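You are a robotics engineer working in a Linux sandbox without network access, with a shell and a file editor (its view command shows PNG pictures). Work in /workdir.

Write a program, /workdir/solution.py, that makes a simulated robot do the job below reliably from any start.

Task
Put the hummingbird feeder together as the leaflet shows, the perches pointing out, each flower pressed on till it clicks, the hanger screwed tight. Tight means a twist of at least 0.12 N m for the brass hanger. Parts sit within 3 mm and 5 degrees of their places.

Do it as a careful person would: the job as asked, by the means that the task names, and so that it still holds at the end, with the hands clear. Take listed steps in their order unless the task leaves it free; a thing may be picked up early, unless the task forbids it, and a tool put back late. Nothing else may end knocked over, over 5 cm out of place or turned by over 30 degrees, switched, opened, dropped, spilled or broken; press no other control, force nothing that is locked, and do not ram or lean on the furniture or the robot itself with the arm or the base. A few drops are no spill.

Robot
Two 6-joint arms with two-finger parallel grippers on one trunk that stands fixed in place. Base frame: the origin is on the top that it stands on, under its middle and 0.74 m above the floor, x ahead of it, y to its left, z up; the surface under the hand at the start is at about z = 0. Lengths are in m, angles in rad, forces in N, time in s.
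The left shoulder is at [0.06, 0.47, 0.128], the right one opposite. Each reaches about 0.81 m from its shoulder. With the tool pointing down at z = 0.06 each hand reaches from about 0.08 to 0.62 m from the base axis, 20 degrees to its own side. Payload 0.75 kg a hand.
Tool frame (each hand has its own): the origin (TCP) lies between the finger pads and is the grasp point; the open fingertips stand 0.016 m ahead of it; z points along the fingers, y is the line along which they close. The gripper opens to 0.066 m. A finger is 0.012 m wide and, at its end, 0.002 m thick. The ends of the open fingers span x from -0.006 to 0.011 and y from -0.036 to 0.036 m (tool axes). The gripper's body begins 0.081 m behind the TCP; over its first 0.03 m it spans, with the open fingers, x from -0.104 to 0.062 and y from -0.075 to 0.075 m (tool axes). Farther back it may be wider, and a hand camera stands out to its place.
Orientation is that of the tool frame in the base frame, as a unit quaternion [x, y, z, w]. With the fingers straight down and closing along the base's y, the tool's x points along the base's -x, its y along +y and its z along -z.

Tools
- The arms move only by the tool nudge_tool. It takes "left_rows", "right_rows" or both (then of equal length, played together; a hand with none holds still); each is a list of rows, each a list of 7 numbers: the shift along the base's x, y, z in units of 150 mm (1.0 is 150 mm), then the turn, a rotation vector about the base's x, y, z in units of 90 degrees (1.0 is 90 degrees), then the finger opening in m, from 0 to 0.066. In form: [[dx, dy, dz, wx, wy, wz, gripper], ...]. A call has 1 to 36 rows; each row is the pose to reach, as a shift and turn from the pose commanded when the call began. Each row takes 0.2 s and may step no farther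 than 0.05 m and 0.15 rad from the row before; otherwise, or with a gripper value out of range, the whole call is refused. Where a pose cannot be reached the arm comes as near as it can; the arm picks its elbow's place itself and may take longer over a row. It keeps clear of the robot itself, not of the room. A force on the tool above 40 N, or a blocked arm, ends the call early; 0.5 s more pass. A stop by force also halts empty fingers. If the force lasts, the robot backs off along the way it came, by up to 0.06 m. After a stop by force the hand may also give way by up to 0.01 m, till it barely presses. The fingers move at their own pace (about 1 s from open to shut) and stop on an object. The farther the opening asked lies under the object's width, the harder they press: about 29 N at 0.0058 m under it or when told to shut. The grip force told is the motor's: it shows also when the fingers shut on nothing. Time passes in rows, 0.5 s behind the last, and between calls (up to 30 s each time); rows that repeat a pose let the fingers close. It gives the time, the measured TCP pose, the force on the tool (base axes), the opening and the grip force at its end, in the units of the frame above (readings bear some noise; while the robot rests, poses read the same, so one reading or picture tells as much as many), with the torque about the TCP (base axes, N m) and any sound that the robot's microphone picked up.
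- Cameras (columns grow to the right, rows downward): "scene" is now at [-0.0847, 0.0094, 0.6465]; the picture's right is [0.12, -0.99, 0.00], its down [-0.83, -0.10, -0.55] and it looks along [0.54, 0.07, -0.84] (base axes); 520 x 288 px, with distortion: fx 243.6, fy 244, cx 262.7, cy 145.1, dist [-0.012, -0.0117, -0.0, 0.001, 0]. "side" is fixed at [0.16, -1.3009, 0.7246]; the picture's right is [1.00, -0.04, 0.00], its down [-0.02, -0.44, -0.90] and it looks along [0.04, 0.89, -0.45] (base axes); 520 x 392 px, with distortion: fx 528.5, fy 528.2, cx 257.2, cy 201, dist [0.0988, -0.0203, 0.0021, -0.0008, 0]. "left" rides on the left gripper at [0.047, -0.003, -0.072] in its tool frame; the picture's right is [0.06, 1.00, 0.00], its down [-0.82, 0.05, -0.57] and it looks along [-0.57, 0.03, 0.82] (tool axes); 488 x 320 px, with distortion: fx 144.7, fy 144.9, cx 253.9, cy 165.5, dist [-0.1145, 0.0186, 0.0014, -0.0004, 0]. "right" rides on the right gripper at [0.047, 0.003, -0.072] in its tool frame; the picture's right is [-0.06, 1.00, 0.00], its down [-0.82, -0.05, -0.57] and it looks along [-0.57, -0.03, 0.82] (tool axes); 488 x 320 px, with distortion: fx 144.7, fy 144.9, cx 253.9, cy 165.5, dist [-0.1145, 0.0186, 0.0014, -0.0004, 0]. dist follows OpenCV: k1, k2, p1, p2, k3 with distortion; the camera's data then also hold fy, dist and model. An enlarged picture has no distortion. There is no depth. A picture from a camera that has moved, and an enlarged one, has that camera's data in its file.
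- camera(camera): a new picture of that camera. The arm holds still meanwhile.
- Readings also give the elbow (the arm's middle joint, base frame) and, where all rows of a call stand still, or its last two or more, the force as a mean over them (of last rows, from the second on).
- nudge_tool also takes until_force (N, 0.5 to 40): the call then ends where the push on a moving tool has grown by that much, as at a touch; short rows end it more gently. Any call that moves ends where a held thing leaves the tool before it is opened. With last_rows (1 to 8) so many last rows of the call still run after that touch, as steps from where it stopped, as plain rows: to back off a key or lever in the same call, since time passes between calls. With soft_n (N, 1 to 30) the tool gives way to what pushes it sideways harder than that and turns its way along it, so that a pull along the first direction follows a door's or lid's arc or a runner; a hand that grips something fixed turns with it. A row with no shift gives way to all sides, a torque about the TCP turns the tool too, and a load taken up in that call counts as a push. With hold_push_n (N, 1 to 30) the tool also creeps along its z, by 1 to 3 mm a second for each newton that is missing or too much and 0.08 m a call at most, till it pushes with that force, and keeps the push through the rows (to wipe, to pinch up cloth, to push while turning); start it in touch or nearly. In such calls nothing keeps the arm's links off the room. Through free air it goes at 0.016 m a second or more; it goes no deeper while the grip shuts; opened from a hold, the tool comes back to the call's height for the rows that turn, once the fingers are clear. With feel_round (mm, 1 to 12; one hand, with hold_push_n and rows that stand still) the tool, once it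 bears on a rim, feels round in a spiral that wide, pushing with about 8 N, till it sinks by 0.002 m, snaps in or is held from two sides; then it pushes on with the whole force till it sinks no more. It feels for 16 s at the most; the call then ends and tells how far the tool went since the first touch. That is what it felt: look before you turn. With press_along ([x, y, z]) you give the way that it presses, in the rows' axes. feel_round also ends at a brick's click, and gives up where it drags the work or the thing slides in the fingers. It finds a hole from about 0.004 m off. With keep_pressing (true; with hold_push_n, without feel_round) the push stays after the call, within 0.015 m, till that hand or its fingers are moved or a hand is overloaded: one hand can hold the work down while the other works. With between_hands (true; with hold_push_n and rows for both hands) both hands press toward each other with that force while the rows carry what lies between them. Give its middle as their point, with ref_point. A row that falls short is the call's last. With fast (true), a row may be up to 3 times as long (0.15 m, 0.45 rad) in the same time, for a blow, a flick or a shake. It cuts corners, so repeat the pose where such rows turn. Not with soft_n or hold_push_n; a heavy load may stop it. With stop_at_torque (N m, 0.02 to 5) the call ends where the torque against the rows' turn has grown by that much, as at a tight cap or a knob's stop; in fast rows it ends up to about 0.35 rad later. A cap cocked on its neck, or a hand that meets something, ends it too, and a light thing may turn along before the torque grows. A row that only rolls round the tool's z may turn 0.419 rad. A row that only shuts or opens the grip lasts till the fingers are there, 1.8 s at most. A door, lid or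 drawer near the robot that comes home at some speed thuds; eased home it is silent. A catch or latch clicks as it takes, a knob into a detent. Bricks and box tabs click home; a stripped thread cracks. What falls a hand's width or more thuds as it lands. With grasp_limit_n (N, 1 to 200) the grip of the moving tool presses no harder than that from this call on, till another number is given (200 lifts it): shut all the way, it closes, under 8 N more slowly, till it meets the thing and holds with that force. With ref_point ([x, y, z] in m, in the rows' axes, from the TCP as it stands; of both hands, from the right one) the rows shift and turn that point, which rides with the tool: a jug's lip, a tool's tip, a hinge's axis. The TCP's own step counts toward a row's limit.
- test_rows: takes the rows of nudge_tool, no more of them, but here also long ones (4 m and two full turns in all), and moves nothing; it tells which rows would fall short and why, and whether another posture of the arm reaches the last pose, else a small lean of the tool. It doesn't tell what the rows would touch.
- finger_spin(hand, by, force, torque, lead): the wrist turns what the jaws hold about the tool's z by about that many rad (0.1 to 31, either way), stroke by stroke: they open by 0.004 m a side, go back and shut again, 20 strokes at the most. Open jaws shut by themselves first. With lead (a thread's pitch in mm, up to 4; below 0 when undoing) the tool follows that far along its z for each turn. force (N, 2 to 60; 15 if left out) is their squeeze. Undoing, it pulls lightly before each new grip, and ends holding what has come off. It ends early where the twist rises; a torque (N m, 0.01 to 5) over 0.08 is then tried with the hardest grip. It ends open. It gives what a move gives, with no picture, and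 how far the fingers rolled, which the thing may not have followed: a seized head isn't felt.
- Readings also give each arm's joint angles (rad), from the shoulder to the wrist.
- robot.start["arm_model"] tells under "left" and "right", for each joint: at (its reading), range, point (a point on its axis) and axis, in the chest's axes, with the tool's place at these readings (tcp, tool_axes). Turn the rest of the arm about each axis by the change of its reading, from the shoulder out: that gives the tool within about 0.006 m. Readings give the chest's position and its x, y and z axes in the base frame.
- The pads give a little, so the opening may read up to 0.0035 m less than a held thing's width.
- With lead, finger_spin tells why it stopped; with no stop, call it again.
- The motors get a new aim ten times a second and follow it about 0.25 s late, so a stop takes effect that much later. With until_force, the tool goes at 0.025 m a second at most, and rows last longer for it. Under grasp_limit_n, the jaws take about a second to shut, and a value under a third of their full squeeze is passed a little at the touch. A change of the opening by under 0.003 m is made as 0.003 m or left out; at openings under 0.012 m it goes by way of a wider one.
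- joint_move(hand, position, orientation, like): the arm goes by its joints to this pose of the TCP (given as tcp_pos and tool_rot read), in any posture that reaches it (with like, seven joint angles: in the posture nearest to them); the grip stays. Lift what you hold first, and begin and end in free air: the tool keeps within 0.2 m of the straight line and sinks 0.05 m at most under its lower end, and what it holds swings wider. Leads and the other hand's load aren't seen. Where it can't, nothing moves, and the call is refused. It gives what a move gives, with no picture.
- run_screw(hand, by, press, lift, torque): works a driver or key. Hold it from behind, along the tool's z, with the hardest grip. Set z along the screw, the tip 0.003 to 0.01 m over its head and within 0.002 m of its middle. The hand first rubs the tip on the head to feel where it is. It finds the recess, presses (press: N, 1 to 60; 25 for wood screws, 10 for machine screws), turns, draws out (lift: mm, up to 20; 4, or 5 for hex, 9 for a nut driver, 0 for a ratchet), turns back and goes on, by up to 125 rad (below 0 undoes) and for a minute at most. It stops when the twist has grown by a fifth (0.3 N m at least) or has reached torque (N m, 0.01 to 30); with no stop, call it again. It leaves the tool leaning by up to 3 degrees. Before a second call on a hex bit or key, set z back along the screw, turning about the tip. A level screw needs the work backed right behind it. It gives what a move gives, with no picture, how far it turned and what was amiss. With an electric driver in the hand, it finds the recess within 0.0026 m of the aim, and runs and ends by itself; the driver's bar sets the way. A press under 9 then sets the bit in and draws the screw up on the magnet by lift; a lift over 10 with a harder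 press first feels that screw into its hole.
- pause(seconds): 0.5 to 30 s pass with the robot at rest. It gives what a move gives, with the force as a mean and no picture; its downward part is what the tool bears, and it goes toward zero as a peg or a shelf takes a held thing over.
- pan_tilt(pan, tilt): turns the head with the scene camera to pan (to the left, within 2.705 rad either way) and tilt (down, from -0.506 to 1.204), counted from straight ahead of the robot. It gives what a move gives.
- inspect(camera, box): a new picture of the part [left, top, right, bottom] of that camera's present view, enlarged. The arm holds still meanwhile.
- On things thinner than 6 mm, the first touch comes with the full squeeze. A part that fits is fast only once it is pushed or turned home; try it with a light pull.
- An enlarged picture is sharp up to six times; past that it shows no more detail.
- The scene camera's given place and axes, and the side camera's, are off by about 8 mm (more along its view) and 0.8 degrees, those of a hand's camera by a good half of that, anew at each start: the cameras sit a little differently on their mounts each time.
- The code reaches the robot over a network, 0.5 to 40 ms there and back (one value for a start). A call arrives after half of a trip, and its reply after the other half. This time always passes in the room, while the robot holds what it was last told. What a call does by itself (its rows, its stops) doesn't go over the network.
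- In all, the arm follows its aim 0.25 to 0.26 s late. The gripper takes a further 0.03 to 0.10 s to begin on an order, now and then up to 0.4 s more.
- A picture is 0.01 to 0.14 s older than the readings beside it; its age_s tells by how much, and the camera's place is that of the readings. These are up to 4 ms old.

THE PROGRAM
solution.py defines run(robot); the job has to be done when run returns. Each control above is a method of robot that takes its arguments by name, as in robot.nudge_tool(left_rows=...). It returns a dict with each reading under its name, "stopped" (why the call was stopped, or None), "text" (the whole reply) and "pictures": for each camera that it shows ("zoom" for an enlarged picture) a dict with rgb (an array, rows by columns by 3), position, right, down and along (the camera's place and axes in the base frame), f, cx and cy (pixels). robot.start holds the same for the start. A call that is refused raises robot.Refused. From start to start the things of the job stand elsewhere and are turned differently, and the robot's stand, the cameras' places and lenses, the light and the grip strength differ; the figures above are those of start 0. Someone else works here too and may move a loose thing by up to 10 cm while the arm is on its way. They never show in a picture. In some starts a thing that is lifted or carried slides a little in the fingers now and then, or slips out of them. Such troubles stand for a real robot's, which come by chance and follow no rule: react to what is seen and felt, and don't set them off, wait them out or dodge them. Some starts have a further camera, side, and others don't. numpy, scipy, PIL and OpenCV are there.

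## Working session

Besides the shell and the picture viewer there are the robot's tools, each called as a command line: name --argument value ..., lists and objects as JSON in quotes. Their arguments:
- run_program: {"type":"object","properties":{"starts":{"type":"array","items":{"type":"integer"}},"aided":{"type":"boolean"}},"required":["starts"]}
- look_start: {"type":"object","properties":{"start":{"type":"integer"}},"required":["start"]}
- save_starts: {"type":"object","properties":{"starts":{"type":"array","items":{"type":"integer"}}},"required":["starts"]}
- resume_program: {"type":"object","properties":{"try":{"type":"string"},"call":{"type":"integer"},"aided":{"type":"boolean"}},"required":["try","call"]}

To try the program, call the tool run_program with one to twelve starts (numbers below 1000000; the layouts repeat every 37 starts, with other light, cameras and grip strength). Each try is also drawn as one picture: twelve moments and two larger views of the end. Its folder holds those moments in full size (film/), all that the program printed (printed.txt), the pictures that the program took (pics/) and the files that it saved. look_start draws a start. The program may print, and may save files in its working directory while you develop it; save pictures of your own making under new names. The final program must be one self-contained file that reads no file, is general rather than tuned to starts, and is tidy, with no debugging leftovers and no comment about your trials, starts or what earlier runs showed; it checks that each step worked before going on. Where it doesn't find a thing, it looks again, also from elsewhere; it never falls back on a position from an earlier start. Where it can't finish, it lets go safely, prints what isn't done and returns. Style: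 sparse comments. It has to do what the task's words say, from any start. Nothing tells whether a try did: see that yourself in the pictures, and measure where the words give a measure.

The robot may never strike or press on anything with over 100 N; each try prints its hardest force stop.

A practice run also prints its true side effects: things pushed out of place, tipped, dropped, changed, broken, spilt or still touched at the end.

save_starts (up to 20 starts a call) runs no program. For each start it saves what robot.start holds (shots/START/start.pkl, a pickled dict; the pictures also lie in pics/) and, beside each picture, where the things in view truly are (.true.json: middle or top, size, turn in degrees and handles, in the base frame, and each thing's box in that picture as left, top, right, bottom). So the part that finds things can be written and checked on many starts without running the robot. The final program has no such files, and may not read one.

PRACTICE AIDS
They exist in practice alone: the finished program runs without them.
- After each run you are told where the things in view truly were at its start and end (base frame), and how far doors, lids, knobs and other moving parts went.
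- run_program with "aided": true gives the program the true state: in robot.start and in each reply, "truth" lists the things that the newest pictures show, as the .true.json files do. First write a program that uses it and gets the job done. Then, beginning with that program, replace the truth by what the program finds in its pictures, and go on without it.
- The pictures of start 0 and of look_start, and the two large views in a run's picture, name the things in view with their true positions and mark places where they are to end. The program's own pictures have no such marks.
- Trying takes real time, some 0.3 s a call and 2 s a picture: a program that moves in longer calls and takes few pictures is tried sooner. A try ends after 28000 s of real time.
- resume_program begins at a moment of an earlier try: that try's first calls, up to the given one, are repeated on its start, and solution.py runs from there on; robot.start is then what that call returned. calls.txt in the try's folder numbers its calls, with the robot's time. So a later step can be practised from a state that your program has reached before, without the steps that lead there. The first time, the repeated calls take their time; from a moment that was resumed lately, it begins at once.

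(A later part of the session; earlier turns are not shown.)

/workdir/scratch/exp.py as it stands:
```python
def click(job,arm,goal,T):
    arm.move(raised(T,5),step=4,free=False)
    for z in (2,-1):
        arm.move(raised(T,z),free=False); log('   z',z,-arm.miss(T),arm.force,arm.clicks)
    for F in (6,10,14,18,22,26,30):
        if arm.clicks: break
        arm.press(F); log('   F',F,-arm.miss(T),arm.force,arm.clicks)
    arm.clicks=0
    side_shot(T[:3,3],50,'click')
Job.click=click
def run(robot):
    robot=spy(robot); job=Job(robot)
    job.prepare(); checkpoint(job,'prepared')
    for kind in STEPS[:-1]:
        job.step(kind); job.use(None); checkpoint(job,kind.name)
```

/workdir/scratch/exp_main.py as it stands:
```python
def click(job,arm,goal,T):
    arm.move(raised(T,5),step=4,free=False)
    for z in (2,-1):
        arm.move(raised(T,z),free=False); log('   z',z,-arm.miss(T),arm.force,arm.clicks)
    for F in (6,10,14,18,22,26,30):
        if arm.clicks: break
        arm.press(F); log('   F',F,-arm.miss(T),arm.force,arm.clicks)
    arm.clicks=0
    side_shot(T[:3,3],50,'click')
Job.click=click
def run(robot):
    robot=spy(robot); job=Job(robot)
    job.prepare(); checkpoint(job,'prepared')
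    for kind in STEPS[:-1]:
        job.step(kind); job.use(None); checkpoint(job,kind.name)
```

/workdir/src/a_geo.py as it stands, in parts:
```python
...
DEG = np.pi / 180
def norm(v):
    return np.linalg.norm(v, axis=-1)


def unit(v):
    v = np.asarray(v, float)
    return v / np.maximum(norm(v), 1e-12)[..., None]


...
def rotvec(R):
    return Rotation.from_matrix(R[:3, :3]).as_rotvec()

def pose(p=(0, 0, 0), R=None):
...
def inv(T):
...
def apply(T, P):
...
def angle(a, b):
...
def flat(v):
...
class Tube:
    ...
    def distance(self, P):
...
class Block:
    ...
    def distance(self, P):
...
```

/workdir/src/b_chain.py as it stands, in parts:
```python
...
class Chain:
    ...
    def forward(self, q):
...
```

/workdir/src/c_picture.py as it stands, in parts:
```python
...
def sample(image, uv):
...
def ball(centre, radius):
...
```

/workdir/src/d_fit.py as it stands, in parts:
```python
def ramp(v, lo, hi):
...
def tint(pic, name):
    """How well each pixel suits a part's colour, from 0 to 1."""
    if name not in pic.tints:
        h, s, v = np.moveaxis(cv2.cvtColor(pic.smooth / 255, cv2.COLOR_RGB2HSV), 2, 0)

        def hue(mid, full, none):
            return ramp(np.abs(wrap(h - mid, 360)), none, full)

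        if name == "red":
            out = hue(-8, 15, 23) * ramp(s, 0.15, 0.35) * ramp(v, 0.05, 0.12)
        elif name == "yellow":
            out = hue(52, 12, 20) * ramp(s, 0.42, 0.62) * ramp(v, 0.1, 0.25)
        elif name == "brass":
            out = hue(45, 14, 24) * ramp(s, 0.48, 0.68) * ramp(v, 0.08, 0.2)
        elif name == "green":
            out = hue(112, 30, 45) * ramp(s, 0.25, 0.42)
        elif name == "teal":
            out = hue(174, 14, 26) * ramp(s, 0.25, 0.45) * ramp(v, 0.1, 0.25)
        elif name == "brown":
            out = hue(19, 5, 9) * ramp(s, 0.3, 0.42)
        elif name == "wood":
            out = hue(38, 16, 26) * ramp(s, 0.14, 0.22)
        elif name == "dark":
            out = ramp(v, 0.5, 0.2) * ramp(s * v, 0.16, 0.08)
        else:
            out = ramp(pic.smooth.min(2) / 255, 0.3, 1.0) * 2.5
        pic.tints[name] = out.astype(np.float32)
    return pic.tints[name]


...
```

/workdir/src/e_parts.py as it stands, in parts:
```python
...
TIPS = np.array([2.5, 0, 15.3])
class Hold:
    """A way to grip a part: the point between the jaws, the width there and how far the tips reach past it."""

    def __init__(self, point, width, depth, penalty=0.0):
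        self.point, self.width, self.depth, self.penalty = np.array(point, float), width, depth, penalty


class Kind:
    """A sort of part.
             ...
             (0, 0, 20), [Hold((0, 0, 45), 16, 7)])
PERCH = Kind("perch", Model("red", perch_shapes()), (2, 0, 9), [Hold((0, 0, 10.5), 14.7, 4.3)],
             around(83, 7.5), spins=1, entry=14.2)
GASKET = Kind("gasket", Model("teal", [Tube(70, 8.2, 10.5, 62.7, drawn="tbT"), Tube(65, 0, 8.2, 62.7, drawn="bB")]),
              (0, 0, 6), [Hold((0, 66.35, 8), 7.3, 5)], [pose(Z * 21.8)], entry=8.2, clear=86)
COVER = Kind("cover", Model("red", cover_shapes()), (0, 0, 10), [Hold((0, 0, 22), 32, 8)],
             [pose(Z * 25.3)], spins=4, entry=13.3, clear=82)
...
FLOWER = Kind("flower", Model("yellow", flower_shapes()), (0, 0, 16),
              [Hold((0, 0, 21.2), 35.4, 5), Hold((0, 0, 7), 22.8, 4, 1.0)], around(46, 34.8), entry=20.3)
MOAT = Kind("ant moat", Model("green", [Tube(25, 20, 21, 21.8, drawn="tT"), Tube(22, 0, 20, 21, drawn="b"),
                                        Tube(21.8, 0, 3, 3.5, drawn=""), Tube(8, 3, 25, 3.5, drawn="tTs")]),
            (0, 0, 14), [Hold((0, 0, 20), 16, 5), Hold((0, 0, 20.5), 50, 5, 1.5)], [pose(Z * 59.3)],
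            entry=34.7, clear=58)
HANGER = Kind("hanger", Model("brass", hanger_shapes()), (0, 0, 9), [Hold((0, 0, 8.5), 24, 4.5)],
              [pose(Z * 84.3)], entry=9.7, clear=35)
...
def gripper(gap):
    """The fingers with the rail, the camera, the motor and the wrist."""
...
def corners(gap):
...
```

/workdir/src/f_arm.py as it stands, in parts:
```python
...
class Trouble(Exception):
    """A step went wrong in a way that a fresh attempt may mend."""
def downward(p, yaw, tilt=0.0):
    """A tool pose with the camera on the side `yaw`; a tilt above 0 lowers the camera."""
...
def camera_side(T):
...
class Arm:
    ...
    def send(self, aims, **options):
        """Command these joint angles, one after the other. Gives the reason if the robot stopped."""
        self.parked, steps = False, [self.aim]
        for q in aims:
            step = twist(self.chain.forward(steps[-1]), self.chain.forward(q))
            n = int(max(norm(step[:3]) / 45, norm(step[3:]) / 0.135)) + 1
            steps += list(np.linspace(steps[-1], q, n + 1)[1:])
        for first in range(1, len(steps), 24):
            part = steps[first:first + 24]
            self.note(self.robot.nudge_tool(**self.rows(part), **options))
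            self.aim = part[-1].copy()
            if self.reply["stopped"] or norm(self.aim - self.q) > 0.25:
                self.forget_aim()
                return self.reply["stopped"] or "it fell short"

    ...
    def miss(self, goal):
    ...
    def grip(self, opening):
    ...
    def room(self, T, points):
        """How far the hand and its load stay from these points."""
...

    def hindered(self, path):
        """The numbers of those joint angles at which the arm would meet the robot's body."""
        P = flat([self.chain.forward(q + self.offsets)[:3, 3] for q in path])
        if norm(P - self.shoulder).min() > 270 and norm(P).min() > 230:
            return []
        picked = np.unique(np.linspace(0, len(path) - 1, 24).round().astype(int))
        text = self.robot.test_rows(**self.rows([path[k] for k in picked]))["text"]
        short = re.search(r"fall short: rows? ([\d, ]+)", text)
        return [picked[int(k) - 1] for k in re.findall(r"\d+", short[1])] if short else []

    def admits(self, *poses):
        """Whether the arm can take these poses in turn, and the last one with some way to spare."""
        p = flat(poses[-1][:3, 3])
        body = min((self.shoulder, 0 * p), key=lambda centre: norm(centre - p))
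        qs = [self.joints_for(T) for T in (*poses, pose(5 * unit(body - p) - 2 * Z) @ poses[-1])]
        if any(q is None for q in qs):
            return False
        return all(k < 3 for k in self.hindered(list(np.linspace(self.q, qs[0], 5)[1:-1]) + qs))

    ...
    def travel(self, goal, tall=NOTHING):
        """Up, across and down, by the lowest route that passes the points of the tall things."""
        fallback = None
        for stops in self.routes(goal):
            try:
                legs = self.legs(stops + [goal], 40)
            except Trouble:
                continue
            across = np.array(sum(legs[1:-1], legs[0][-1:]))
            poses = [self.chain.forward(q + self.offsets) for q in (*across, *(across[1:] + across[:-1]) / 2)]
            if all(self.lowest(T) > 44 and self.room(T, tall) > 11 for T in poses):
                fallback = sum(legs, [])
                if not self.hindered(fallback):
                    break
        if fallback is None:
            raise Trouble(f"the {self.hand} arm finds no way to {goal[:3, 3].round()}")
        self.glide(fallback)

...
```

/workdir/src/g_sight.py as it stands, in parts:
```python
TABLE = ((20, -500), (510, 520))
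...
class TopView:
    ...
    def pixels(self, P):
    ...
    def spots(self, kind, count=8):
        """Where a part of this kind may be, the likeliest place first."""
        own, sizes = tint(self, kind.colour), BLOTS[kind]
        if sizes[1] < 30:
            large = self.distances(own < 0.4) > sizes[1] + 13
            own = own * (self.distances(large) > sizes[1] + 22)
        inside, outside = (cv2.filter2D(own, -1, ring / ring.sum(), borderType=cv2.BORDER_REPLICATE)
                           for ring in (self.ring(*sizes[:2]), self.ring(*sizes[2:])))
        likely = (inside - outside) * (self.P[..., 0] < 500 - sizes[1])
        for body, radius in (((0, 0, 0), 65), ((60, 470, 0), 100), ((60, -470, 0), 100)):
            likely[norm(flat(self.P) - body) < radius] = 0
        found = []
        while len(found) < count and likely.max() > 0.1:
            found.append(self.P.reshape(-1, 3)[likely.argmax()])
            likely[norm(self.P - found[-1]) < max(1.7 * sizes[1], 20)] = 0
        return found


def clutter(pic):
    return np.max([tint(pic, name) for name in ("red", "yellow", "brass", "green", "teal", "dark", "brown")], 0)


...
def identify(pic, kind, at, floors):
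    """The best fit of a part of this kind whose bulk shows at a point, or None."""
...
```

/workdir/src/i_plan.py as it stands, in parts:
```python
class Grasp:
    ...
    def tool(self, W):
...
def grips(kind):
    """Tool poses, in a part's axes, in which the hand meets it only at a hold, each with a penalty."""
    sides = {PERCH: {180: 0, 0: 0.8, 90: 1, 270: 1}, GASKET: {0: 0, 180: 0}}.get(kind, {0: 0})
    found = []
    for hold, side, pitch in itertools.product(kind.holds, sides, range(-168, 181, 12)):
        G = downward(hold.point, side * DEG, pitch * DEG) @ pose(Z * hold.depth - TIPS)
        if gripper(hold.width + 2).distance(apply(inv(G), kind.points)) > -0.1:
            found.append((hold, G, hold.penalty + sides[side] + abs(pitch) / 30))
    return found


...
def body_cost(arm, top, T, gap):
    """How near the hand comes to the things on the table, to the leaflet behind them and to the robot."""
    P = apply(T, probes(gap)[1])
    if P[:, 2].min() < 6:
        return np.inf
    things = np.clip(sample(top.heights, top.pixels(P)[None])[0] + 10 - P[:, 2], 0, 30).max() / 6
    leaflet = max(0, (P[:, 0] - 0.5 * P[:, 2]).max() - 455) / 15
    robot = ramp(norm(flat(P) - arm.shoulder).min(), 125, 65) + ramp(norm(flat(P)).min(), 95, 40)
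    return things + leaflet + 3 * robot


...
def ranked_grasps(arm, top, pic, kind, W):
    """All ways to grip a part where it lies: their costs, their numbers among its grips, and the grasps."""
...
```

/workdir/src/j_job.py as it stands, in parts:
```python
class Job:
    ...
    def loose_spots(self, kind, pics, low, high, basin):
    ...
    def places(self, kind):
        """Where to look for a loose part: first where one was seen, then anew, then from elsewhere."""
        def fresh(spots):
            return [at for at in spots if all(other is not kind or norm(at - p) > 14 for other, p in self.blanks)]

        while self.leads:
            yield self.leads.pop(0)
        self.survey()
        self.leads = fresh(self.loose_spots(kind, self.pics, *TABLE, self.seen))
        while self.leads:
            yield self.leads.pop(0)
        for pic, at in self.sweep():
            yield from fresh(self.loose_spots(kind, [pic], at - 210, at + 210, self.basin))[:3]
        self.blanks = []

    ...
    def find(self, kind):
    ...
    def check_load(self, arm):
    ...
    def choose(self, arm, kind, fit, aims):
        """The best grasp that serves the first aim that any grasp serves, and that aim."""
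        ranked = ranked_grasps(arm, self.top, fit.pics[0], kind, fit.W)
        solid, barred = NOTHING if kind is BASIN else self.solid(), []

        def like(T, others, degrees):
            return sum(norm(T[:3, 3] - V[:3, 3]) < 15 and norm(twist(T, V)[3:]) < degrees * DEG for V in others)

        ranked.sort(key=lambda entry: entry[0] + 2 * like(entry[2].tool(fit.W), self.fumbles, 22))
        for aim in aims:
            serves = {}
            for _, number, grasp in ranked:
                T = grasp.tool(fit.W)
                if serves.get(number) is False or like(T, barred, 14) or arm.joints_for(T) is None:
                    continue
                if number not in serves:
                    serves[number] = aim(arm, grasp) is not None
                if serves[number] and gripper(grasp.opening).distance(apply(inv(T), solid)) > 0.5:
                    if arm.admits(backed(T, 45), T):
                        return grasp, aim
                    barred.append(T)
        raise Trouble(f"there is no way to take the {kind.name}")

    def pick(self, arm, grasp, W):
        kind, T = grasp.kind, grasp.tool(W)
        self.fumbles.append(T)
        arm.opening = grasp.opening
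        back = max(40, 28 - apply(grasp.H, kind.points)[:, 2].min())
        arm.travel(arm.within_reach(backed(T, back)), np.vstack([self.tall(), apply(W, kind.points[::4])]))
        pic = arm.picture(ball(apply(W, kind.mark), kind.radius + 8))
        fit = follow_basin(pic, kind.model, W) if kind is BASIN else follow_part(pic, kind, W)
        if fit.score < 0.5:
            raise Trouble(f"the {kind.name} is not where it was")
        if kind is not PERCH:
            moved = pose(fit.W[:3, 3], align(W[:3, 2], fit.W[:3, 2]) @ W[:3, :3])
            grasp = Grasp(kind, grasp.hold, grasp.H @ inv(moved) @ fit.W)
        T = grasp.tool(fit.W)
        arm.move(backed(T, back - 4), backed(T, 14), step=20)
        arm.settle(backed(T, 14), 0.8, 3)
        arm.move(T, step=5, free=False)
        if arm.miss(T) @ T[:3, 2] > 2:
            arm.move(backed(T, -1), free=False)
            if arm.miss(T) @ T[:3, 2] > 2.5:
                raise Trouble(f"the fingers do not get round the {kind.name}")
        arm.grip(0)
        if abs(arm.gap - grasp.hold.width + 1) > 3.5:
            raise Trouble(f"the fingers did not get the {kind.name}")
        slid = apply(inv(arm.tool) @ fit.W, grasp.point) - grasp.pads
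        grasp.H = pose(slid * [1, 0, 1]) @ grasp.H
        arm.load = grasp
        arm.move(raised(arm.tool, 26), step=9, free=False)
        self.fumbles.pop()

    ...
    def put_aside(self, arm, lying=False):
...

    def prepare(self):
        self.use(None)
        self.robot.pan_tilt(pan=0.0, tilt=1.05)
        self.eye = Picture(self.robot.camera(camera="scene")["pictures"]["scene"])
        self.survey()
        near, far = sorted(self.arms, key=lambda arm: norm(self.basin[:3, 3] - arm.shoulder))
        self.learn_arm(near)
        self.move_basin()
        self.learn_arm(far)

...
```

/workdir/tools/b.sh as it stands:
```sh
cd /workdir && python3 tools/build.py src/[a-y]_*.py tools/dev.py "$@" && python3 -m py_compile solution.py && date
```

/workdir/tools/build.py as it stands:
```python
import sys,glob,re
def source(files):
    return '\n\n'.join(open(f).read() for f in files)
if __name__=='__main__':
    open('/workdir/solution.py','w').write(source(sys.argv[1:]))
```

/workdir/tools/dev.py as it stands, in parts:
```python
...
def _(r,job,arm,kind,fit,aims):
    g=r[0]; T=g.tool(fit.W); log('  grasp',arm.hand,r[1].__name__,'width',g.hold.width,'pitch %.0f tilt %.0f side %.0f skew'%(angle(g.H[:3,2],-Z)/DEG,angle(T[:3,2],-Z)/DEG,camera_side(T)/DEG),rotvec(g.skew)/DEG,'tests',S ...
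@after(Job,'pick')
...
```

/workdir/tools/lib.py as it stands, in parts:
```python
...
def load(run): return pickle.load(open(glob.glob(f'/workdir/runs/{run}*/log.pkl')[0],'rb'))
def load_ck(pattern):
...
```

View /workdir/scratch/a.png

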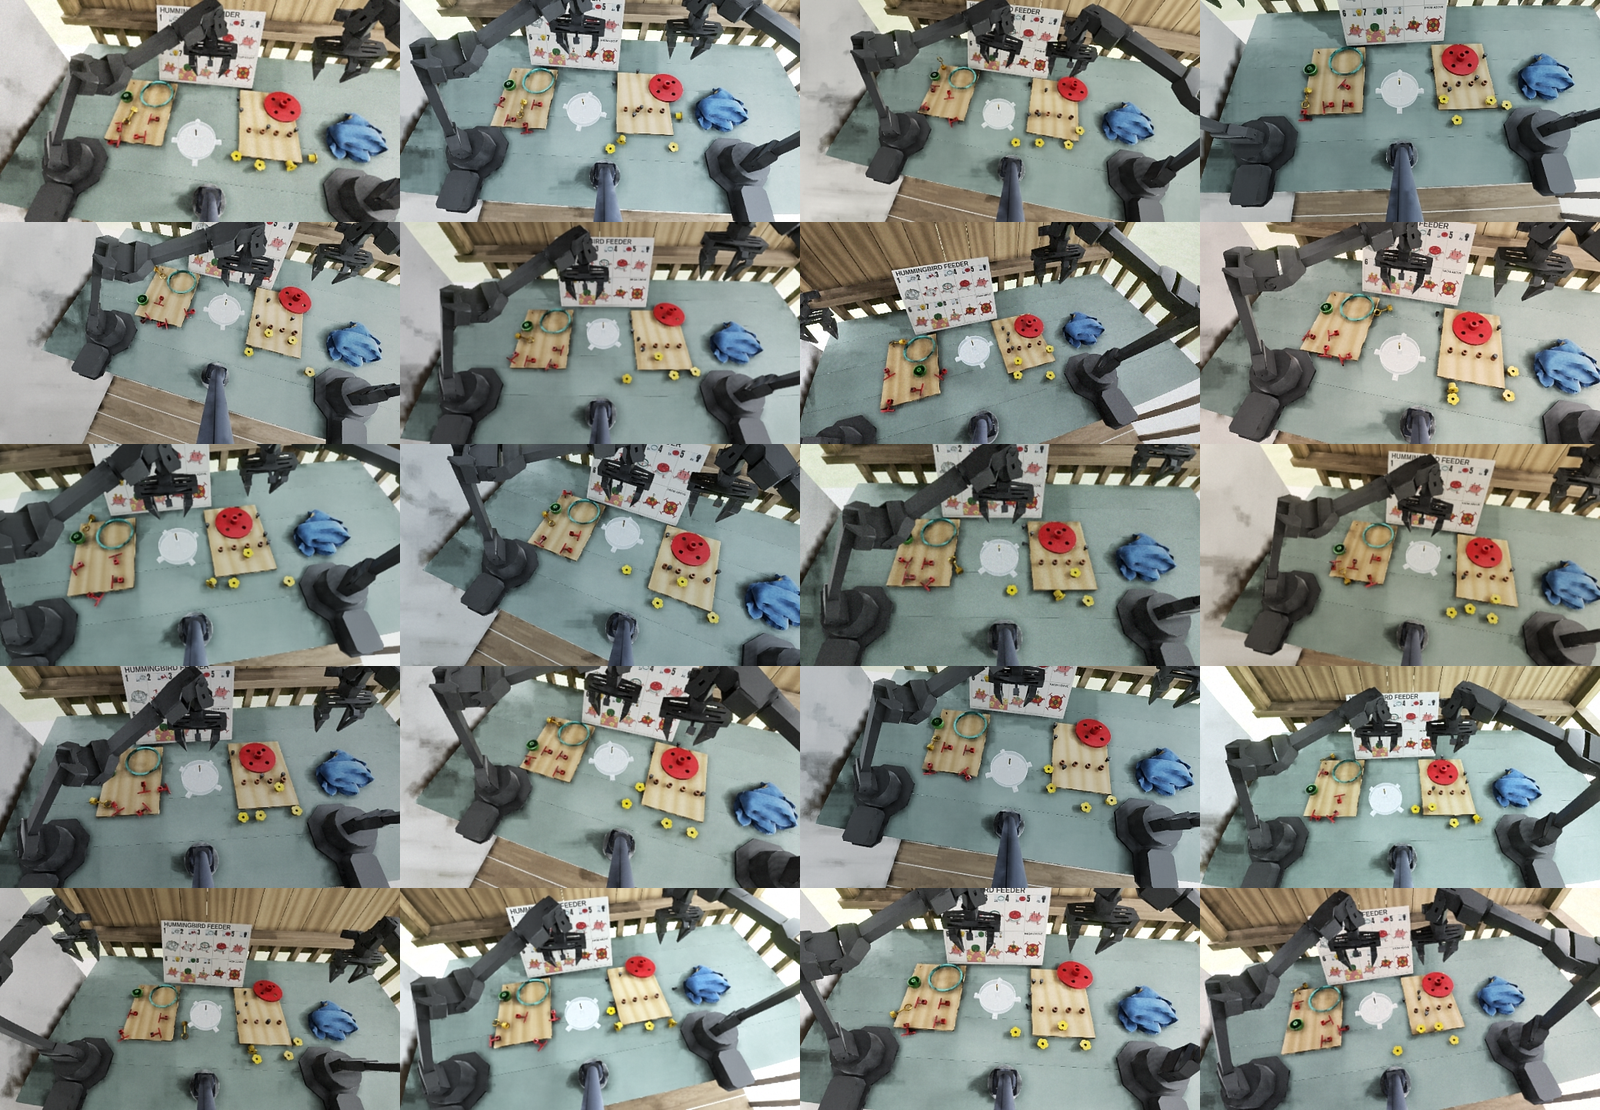

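```bash
cd /workdir && python3 - <<'E'
def sub(p,a,b):
    s=open(p).read(); assert s.count(a)==1,(p,a,s.count(a)); open(p,'w').write(s.replace(a,b))
sub('src/d_fit.py','''        elif name == "brown":''','''        elif name == "blue":
            out = hue(212, 14, 22) * ramp(s, 0.28, 0.42)
        elif name == "brown":''')
sub('src/g_sight.py','''("red", "yellow", "brass", "green", "teal", "dark", "brown")''','''("red", "yellow", "brass", "green", "teal", "blue", "dark", "brown")''')
sub('src/e_parts.py','''    """A way to grip a part: the point between the jaws, the width there and how far the tips reach past it."""

    def __init__(self, point, width, depth, penalty=0.0):
        self.point, self.width, self.depth, self.penalty = np.array(point, float), width, depth, penalty
''','''    """A way to grip a part: the point between the jaws, the width there and how far the tips reach past it.

    `sides` gives a penalty for each direction, in the part's axes, in which the camera may stand."""

    def __init__(self, point, width, depth, sides=None):
        self.point, self.width, self.depth, self.sides = np.array(point, float), width, depth, sides or {0: 0}
''')
sub('src/e_parts.py','''(2, 0, 9), [Hold((0, 0, 10.5), 14.7, 4.3)],
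''','''(2, 0, 9),
             [Hold((0, 0, 10.5), 14.7, 4.3, {180: 0, 0: 0.8, 90: 1, 270: 1}),
              Hold((0, 0, 13.5), 14.7, 2.5, {180: 1, 0: 1.8, 90: 2, 270: 2}),
              Hold((19, 0, 3.5), 5.8, 2.5, {180: 2, 0: 2.5})],
''')
sub('src/e_parts.py','''[Hold((0, 66.35, 8), 7.3, 5)], [pose''','''[Hold((0, 66.35, 8), 7.3, 5, {0: 0, 180: 0})], [pose''')
sub('src/e_parts.py','''Hold((0, 0, 7), 22.8, 4, 1.0)''','''Hold((0, 0, 7), 22.8, 4, {0: 1})''')
sub('src/e_parts.py','''Hold((0, 0, 20.5), 50, 5, 1.5)''','''Hold((0, 0, 20.5), 50, 5, {0: 1.5})''')
sub('src/i_plan.py','''    sides = {PERCH: {180: 0, 0: 0.8, 90: 1, 270: 1}, GASKET: {0: 0, 180: 0}}.get(kind, {0: 0})
    found = []
    for hold, side, pitch in itertools.product(kind.holds, sides, range(-168, 181, 12)):
        G = downward(hold.point, side * DEG, pitch * DEG) @ pose(Z * hold.depth - TIPS)
        if gripper(hold.width + 2).distance(apply(inv(G), kind.points)) > -0.1:
            found.append((hold, G, hold.penalty + sides[side] + abs(pitch) / 30))
''','''    found = []
    for hold in kind.holds:
        for side, pitch in itertools.product(hold.sides, range(-168, 181, 12)):
            G = downward(hold.point, side * DEG, pitch * DEG) @ pose(Z * hold.depth - TIPS)
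            if gripper(hold.width + 2).distance(apply(inv(G), kind.points)) > -0.1:
                found.append((hold, G, hold.sides[side] + abs(pitch) / 30))
''')
sub('src/i_plan.py','''    if P[:, 2].min() < 6:
        return np.inf
''','''    clearance = arm.clearance(T, gap)
    if P[:, 2].min() < 6 or clearance < -4:
        return np.inf
''')
sub('src/i_plan.py','''    robot = ramp(norm(flat(P) - arm.shoulder).min(), 125, 65) + ramp(norm(flat(P)).min(), 95, 40)
    return things + leaflet + 3 * robot''','''    return things + leaflet + 2.5 * ramp(clearance, 20, -4)''')
sub('src/f_arm.py','''    def hindered(self, path):''','''    def clearance(self, T, gap):
        """Roughly how far the hand stays from the room that the robot keeps free round the arm's foot and the post."""
        balls = np.array([(0, side * y, z, r) for side in (-1, 1)
                          for y, z, r in ((gap / 2 + 5, -20, 26), (gap / 2 + 2, -67, 46), (57, -91, 37))]
                         + [(57, 0, -90, 25), (-90, 0, -118, 32), (0, 0, -155, 35), (0, 0, -210, 35)])
        P = apply(T, balls[:, :3])
        body = ((self.shoulder, 30, 109), (self.shoulder, 124, 46), (0, 30, 46), (0, 600, 14))
        return min((np.hypot(norm(flat(P) - foot), np.maximum(P[:, 2] - top, 0)) - radius - balls[:, 3]).min()
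                   for foot, top, radius in body)

    def hindered(self, path):''')
sub('src/f_arm.py','''        P = flat([self.chain.forward(q + self.offsets)[:3, 3] for q in path])
        if norm(P - self.shoulder).min() > 270 and norm(P).min() > 230:
            return []
''','''        if all(self.clearance(self.chain.forward(q + self.offsets), self.opening) > 35 for q in path):
            return []
        if abs(self.gap - self.opening) > 3 and not self.load:
            self.grip(self.opening)
''')
sub('src/f_arm.py','''pose(5 * unit(body - p) - 2 * Z) @ poses[-1])]
        if any(q is None for q in qs):''','''pose(7 * unit(body - p) - 2 * Z) @ poses[-1])]
        if any(q is None for q in qs) or any(self.clearance(T, self.opening) < -4 for T in poses):''')
sub('src/f_arm.py','''            if self.reply["stopped"] or norm(self.aim - self.q) > 0.25:''','''            if self.reply["stopped"] or "out of reach" in self.reply["text"] or norm(self.aim - self.q) > 0.25:''')
sub('src/f_arm.py','''self.room(T, tall) > 11 for T in poses):''','''self.room(T, tall) > 11 and self.clearance(T, self.opening) > least
                   for T in poses):''')
sub('src/f_arm.py','''        fallback = None
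''','''        fallback, least = None, min(8, *(self.clearance(T, self.opening) - 2 for T in (self.tool, goal)))
''')
sub('src/j_job.py','''                if serves[number] and gripper(grasp.opening).distance(apply(inv(T), solid)) > 0.5:
''','''                if serves[number] and gripper(grasp.opening).distance(apply(inv(T), solid)) > 0.5:
''')
sub('src/j_job.py','''                if number not in serves:
''','''                arm.opening = grasp.opening
                if number not in serves:
''')
sub('src/j_job.py','''            if arm.miss(T) @ T[:3, 2] > 2.5:
                raise Trouble(f"the fingers do not get round the {kind.name}")
''','''            if arm.miss(T) @ T[:3, 2] > grasp.hold.depth + 1.5:
                raise Trouble(f"the fingers do not get round the {kind.name}")
            arm.send([arm.q])
''')
sub('src/j_job.py','''        self.leads = fresh(self.loose_spots(kind, self.pics, *TABLE, self.seen))
''','''        self.leads = fresh(self.loose_spots(kind, self.pics, *TABLE, self.seen))
        self.leads.sort(key=lambda at: sum(norm(flat(at - T[:3, 3])) < 30 for T in self.fumbles) // 2)
''')
sub('src/j_job.py','''    def prepare(self):''','''    def free_hanger(self):
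        """Lay the hanger elsewhere if it touches a part that is needed before it."""
        arm, fit = self.find(HANGER)
        pic, near = fit.pics[0], (apply(fit.W, HANGER.points)[:, None] + ball(0, 4)).reshape(-1, 3)
        others = np.max([tint(pic, kind.colour) for kind in (PERCH, GASKET, MOAT)], 0)
        if (sample(others, pic.pixels(near)[None, ::3]) > 0.6).mean() > 0.002:
            lay = functools.partial(self.aside, lying=True)
            self.pick(arm, self.choose(arm, HANGER, fit, [lay])[0], fit.W)
            self.check_load(arm)
            self.put_aside(arm, lying=True)

    def prepare(self):''')
sub('tools/dev.py',"r[1].__name__","getattr(r[1],'__name__','lay')")
E
sed -i 's/job.prepare(); checkpoint(job,.prepared.)/job.prepare(); job.free_hanger(); job.use(None); checkpoint(job,"prepared")/' scratch/exp_main.py; cp scratch/exp_main.py scratch/exp.py
cat > scratch/t9.py <<'E'
exec(open('/workdir/tools/lib.py').read())
import time
class U(pickle.Unpickler):
    def persistent_load(s,k): return None if k=='robot' else globals()[k]
def ld(pat): return U(open(glob.glob(pat)[0],'rb')).load()
def fresh(p):
    p.smooth=cv2.GaussianBlur(p.rgb.astype(np.float32),(0,0),0.7); return p
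job=load_ck('88.3'); arm=job.arms[0]
pic,kind,at,floors=ld('runs/018*/dbg/090_id.pkl'); fresh(pic)
fit=identify(pic,kind,at,floors); t=time.time()
R=ranked_grasps(arm,job.top,pic,kind,fit.W); print(len(R),time.time()-t)
for c,n,g in R[:25]:
    T=g.tool(fit.W); print('%.2f'%c,g.hold.point,'pitch %.0f tilt %.0f side %.0f'%(angle(g.H[:3,2],-Z)/DEG,angle(T[:3,2],-Z)/DEG,camera_side(T)/DEG),rotvec(g.skew)/DEG,'clear %.0f'%arm.clearance(T,g.opening),'tips z %.1f'%apply(T,corners(g.opening))[:,2].min())
E
python3 scratch/t9.py
```

```text
133 0.550011157989502
4.94 [ 0.   0.  10.5] pitch 48 tilt 32 side 96 [0. 0. 0.] clear -0 tips z 4.3
5.75 [ 0.   0.  13.5] pitch 48 tilt 32 side 96 [0. 0. 0.] clear 0 tips z 8.7
5.84 [ 0.   0.  10.5] pitch 36 tilt 25 side 101 [13.  0.  0.] clear 0 tips z 1.7
5.96 [19.   0.   3.5] pitch 36 tilt 20 side -84 [0. 0. 0.] clear 12 tips z 4.6
6.11 [ 0.   0.  13.5] pitch 36 tilt 25 side 101 [13.  0.  0.] clear 1 tips z 6.2
6.15 [ 0.   0.  10.5] pitch 48 tilt 33 side 120 [ 13.   0. -20.] clear 10 tips z 4.2
6.24 [ 0.   0.  10.5] pitch 36 tilt 23 side 120 [ 13.   0. -20.] clear 5 tips z 3.4
6.28 [19.   0.   3.5] pitch 24 tilt 8 side -84 [0. 0. 0.] clear 4 tips z 5.5
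6.34 [ 0.   0.  10.5] pitch 48 tilt 32 side -84 [0. 0. 0.] clear -4 tips z 3.8
6.39 [ 0.   0.  10.5] pitch 36 tilt 20 side 115 [  0.   0. -20.] clear 1 tips z 3.6
6.44 [ 0.   0.  10.5] pitch 24 tilt 15 side 118 [ 13.   0. -20.] clear -0 tips z 2.8
6.50 [ 0.   0.  13.5] pitch 48 tilt 35 side 103 [13.  0.  0.] clear 6 tips z 5.9
6.50 [ 0.   0.  10.5] pitch 48 tilt 35 side 103 [13.  0.  0.] clear 5 tips z 1.6
6.52 [ 0.   0.  13.5] pitch 36 tilt 20 side 115 [  0.   0. -20.] clear 1 tips z 8.2
6.57 [ 0.   0.  13.5] pitch 48 tilt 32 side -84 [0. 0. 0.] clear -3 tips z 8.2
6.82 [ 0.   0.  13.5] pitch 36 tilt 23 side 120 [ 13.   0. -20.] clear 5 tips z 7.9
6.85 [ 0.   0.  13.5] pitch 48 tilt 33 side 120 [ 13.   0. -20.] clear 10 tips z 8.6
6.93 [ 0.   0.  13.5] pitch 24 tilt 15 side 118 [ 13.   0. -20.] clear 0 tips z 7.5
6.93 [ 0.   0.  10.5] pitch 36 tilt 20 side -65 [  0.   0. -20.] clear -3 tips z 3.3
6.99 [ 0.   0.  10.5] pitch 36 tilt 25 side -79 [-13.   0.   0.] clear -3 tips z 1.4
7.00 [ 0.   0.  10.5] pitch 48 tilt 32 side 113 [  0.   0. -20.] clear 5 tips z 2.2
7.05 [19.   0.   3.5] pitch 36 tilt 23 side -88 [13.  0.  0.] clear 7 tips z 2.8
7.07 [ 0.   0.  10.5] pitch 48 tilt 33 side -60 [-13.   0. -20.] clear 6 tips z 3.7
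7.08 [ 0.   0.  13.5] pitch 48 tilt 32 side 113 [  0.   0. -20.] clear 6 tips z 6.6
7.08 [ 0.   0.  10.5] pitch 36 tilt 23 side -60 [-13.   0. -20.] clear 1 tips z 3.0
```

```bash
cd /workdir && sh tools/b.sh scratch/exp.py
```

```text
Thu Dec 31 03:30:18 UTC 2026
```

run_program --starts '[0]'

```text
start 0: the program crashed; ended at 1881 s after 1813 calls; force stops 0; side effects: none; picture: runs/021_start0/film.png
truly, at the start (base frame, m): nectar basin middle [0.201, 0.066, 0.047], turned 49.0 degrees; feeder perch middle [0.188, 0.275, 0.018], turned -79.0 degrees; feeder perch middle [0.157, 0.366, 0.013], turned -83.0 degrees; feeder perch middle [0.268, 0.243, 0.018], turned 90.0 degrees; feeder perch middle [0.219, 0.363, 0.018], turned 8.0 degrees; basin gasket middle [0.391, 0.264, 0.015], turned -90.0 degrees; feeder cover middle [0.394, -0.262, 0.027], turned 5.0 degrees; bee guard middle [0.347, -0.094, 0.023], turned -14.0 degrees; bee guard middle [0.409, -0.082, 0.013], turned -71.0 degrees; bee guard middle [0.283, -0.195, 0.023], turned -50.0 degrees; bee guard middle [0.283, -0.297, 0.023], turned 88.0 degrees; ant moat middle [0.355, 0.382, 0.023], turned -90.0 degrees; feeder flower middle [0.157, -0.08, 0.011], turned 173.0 degrees; feeder flower middle [0.135, -0.159, 0.011], turned -98.0 degrees; feeder flower middle [0.15, -0.263, 0.014], turned -83.0 degrees; feeder flower middle [0.184, -0.343, 0.014], turned 8.0 degrees
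truly, at the end (base frame, m): nectar basin middle [0.246, 0.045, 0.047], turned 22.0 degrees; feeder perch middle [0.158, 0.082, 0.016], turned 157.0 degrees; feeder perch middle [0.273, 0.328, 0.018], turned -39.0 degrees; feeder perch middle [0.284, 0.134, 0.016], turned 67.0 degrees; feeder perch middle [0.235, 0.235, 0.018], turned -60.0 degrees; basin gasket middle [0.392, 0.264, 0.015], turned -90.0 degrees; feeder cover middle [0.394, -0.262, 0.027], turned 5.0 degrees; bee guard middle [0.347, -0.094, 0.023], turned -14.0 degrees; bee guard middle [0.409, -0.082, 0.013], turned -71.0 degrees; bee guard middle [0.283, -0.195, 0.023], turned -50.0 degrees; bee guard middle [0.283, -0.297, 0.023], turned 88.0 degrees; ant moat middle [0.356, 0.382, 0.023], turned -90.0 degrees; feeder flower middle [0.157, -0.08, 0.011], turned 173.0 degrees; feeder flower middle [0.135, -0.159, 0.011], turned -98.0 degrees; feeder flower middle [0.15, -0.263, 0.014], turned -83.0 degrees; feeder flower middle [0.184, -0.343, 0.014], turned 8.0 degrees
.   0.1] [ 0.6 -1.   0. ]
[1742  1807]   feeder #219 score 0.93/0.66 share 0.51 [ 0.2  0.  -0.2 -0.  -0.   0. ]
[1757  1822]   lower [ 3.   1.3 18.9] [ 0.6  0.1 16.8] [ 1.1 -0.8 17.2] [ 1.5 -0.7 17.4] [ 1.5 -0.8 18.4] ![ 1.7 -0.1 16.5]F11 ![ 1.5 -0.9 16.2]F17 ![ 1.8 -0.1 17.2]F-1 [-0.2 -0.4 17.8] [-0.1  0.4 17.2] [-0.4  0.3 17.3] ![ 0.6  0.7 16. ]F10 ![ 0.6 -0.  16.3]F16 ![-1.8 -0.5 18.3]F-3
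[1758  1823]   vantage [ 44.7 100.5  45. ] tilt 2 side -24 at [166.8  79.9  28.4]
[1760  1825]   held #220 score 0.80/0.76 share 0.61 hold moved [ 0.2 -0.  -0.3] [-0.1 -0.8  0. ]
[1761  1825]   feeder #221 score 0.93/0.69 share 0.53 [ 0.1 -0.1  0.  -0.   0.   0.1]
[1776  1840]   lower [-0.2  0.7 17.2] [-0.2  0.3 17.7] [ 0.3  0.6 18.7] [ 0.4  0.2 18.2] [ 0.6 -0.1 17.8] ![ 0.5 -0.3 16.4]F14 ![ 0.7 -0.8 16.1]F17 ![ 1.2 -1.  16.3]F8 [ 0.2 -1.1 16.6] [-0.5 -1.8 16.5] [-0.1 -1.  18.3] ![-0.3 -0.3 16.4]F11 ![-0.2 -0.7 16.4]F15 ![-0.2 -1.9 19.3]F-3
[1777  1842]   vantage [ 44.4 100.6  45. ] tilt 2 side -24 at [166.5  79.7  28.1]
[1779  1843]   held #222 score 0.85/0.80 share 0.61 hold moved [-0.1  0.  -0.1] [ 0.1 -0.9  0.1]
[1780  1843]   feeder #223 score 0.92/0.71 share 0.50 [-0.   0.3 -0.   0.1  0.1  0.1]
[1802  1864]   lower [ 3.5 -0.2 18.8] [ 1.5 -0.8 17.5] ![ 1.3 -1.6 16.2]F14 ![ 2.1 -2.5 16.2]F16 ![ 1.9 -1.2 19.6]F-4 [-3.4  0.7 18.4] [-2.   1.3 18.2] [-1.1  0.6 16.5] [-1.2 -0.6 18.3] [-1.1  1.7 17.2] ![-0.6  1.  16.1]F12 ![-0.6 -0.2 16. ]F16 ![-0.4 -0.7 16.1]F8 [ 0.2 -0.2 16.4] [ 0.9  0.5 16.6] [ 0.7 -0.9 19.1] [ 0.9 -1.3 16.5] [ 0.5  0.5 17.8] ![ 0.3  0.2 16.1]F10 ![ 0.3 -0.2 16. ]F16 ![-0.1  0.9 17.6]F-0
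Trying again: the perch does not go onto its seat
[1813  1881]   set down [260.  337.5   8.5] tilt 1@82 yaw -40
Traceback (most recent call last):
  File "solution.py", line 1893, in run
    job.step(kind); job.use(None); checkpoint(job,kind.name)
    ~~~~~~~~^^^^^^
  File "solution.py", line 1755, in step
    self.persist(lambda: not self.free_seats(kind), lambda: self.fit_one(kind), 3 * len(kind.seats) + 6)
    ~~~~~~~~~~~~^^^^^^^^^^^^^^^^^^^^^^^^^^^^^^^^^^^^^^^^^^^^^^^^^^^^^^^^^^^^^^^^^^^^^^^^^^^^^^^^^^^^^^^^
  File "solution.py", line 1708, in persist
    raise Trouble("too many attempts have failed")
<run_path>.Trouble: too many attempts have failed
```

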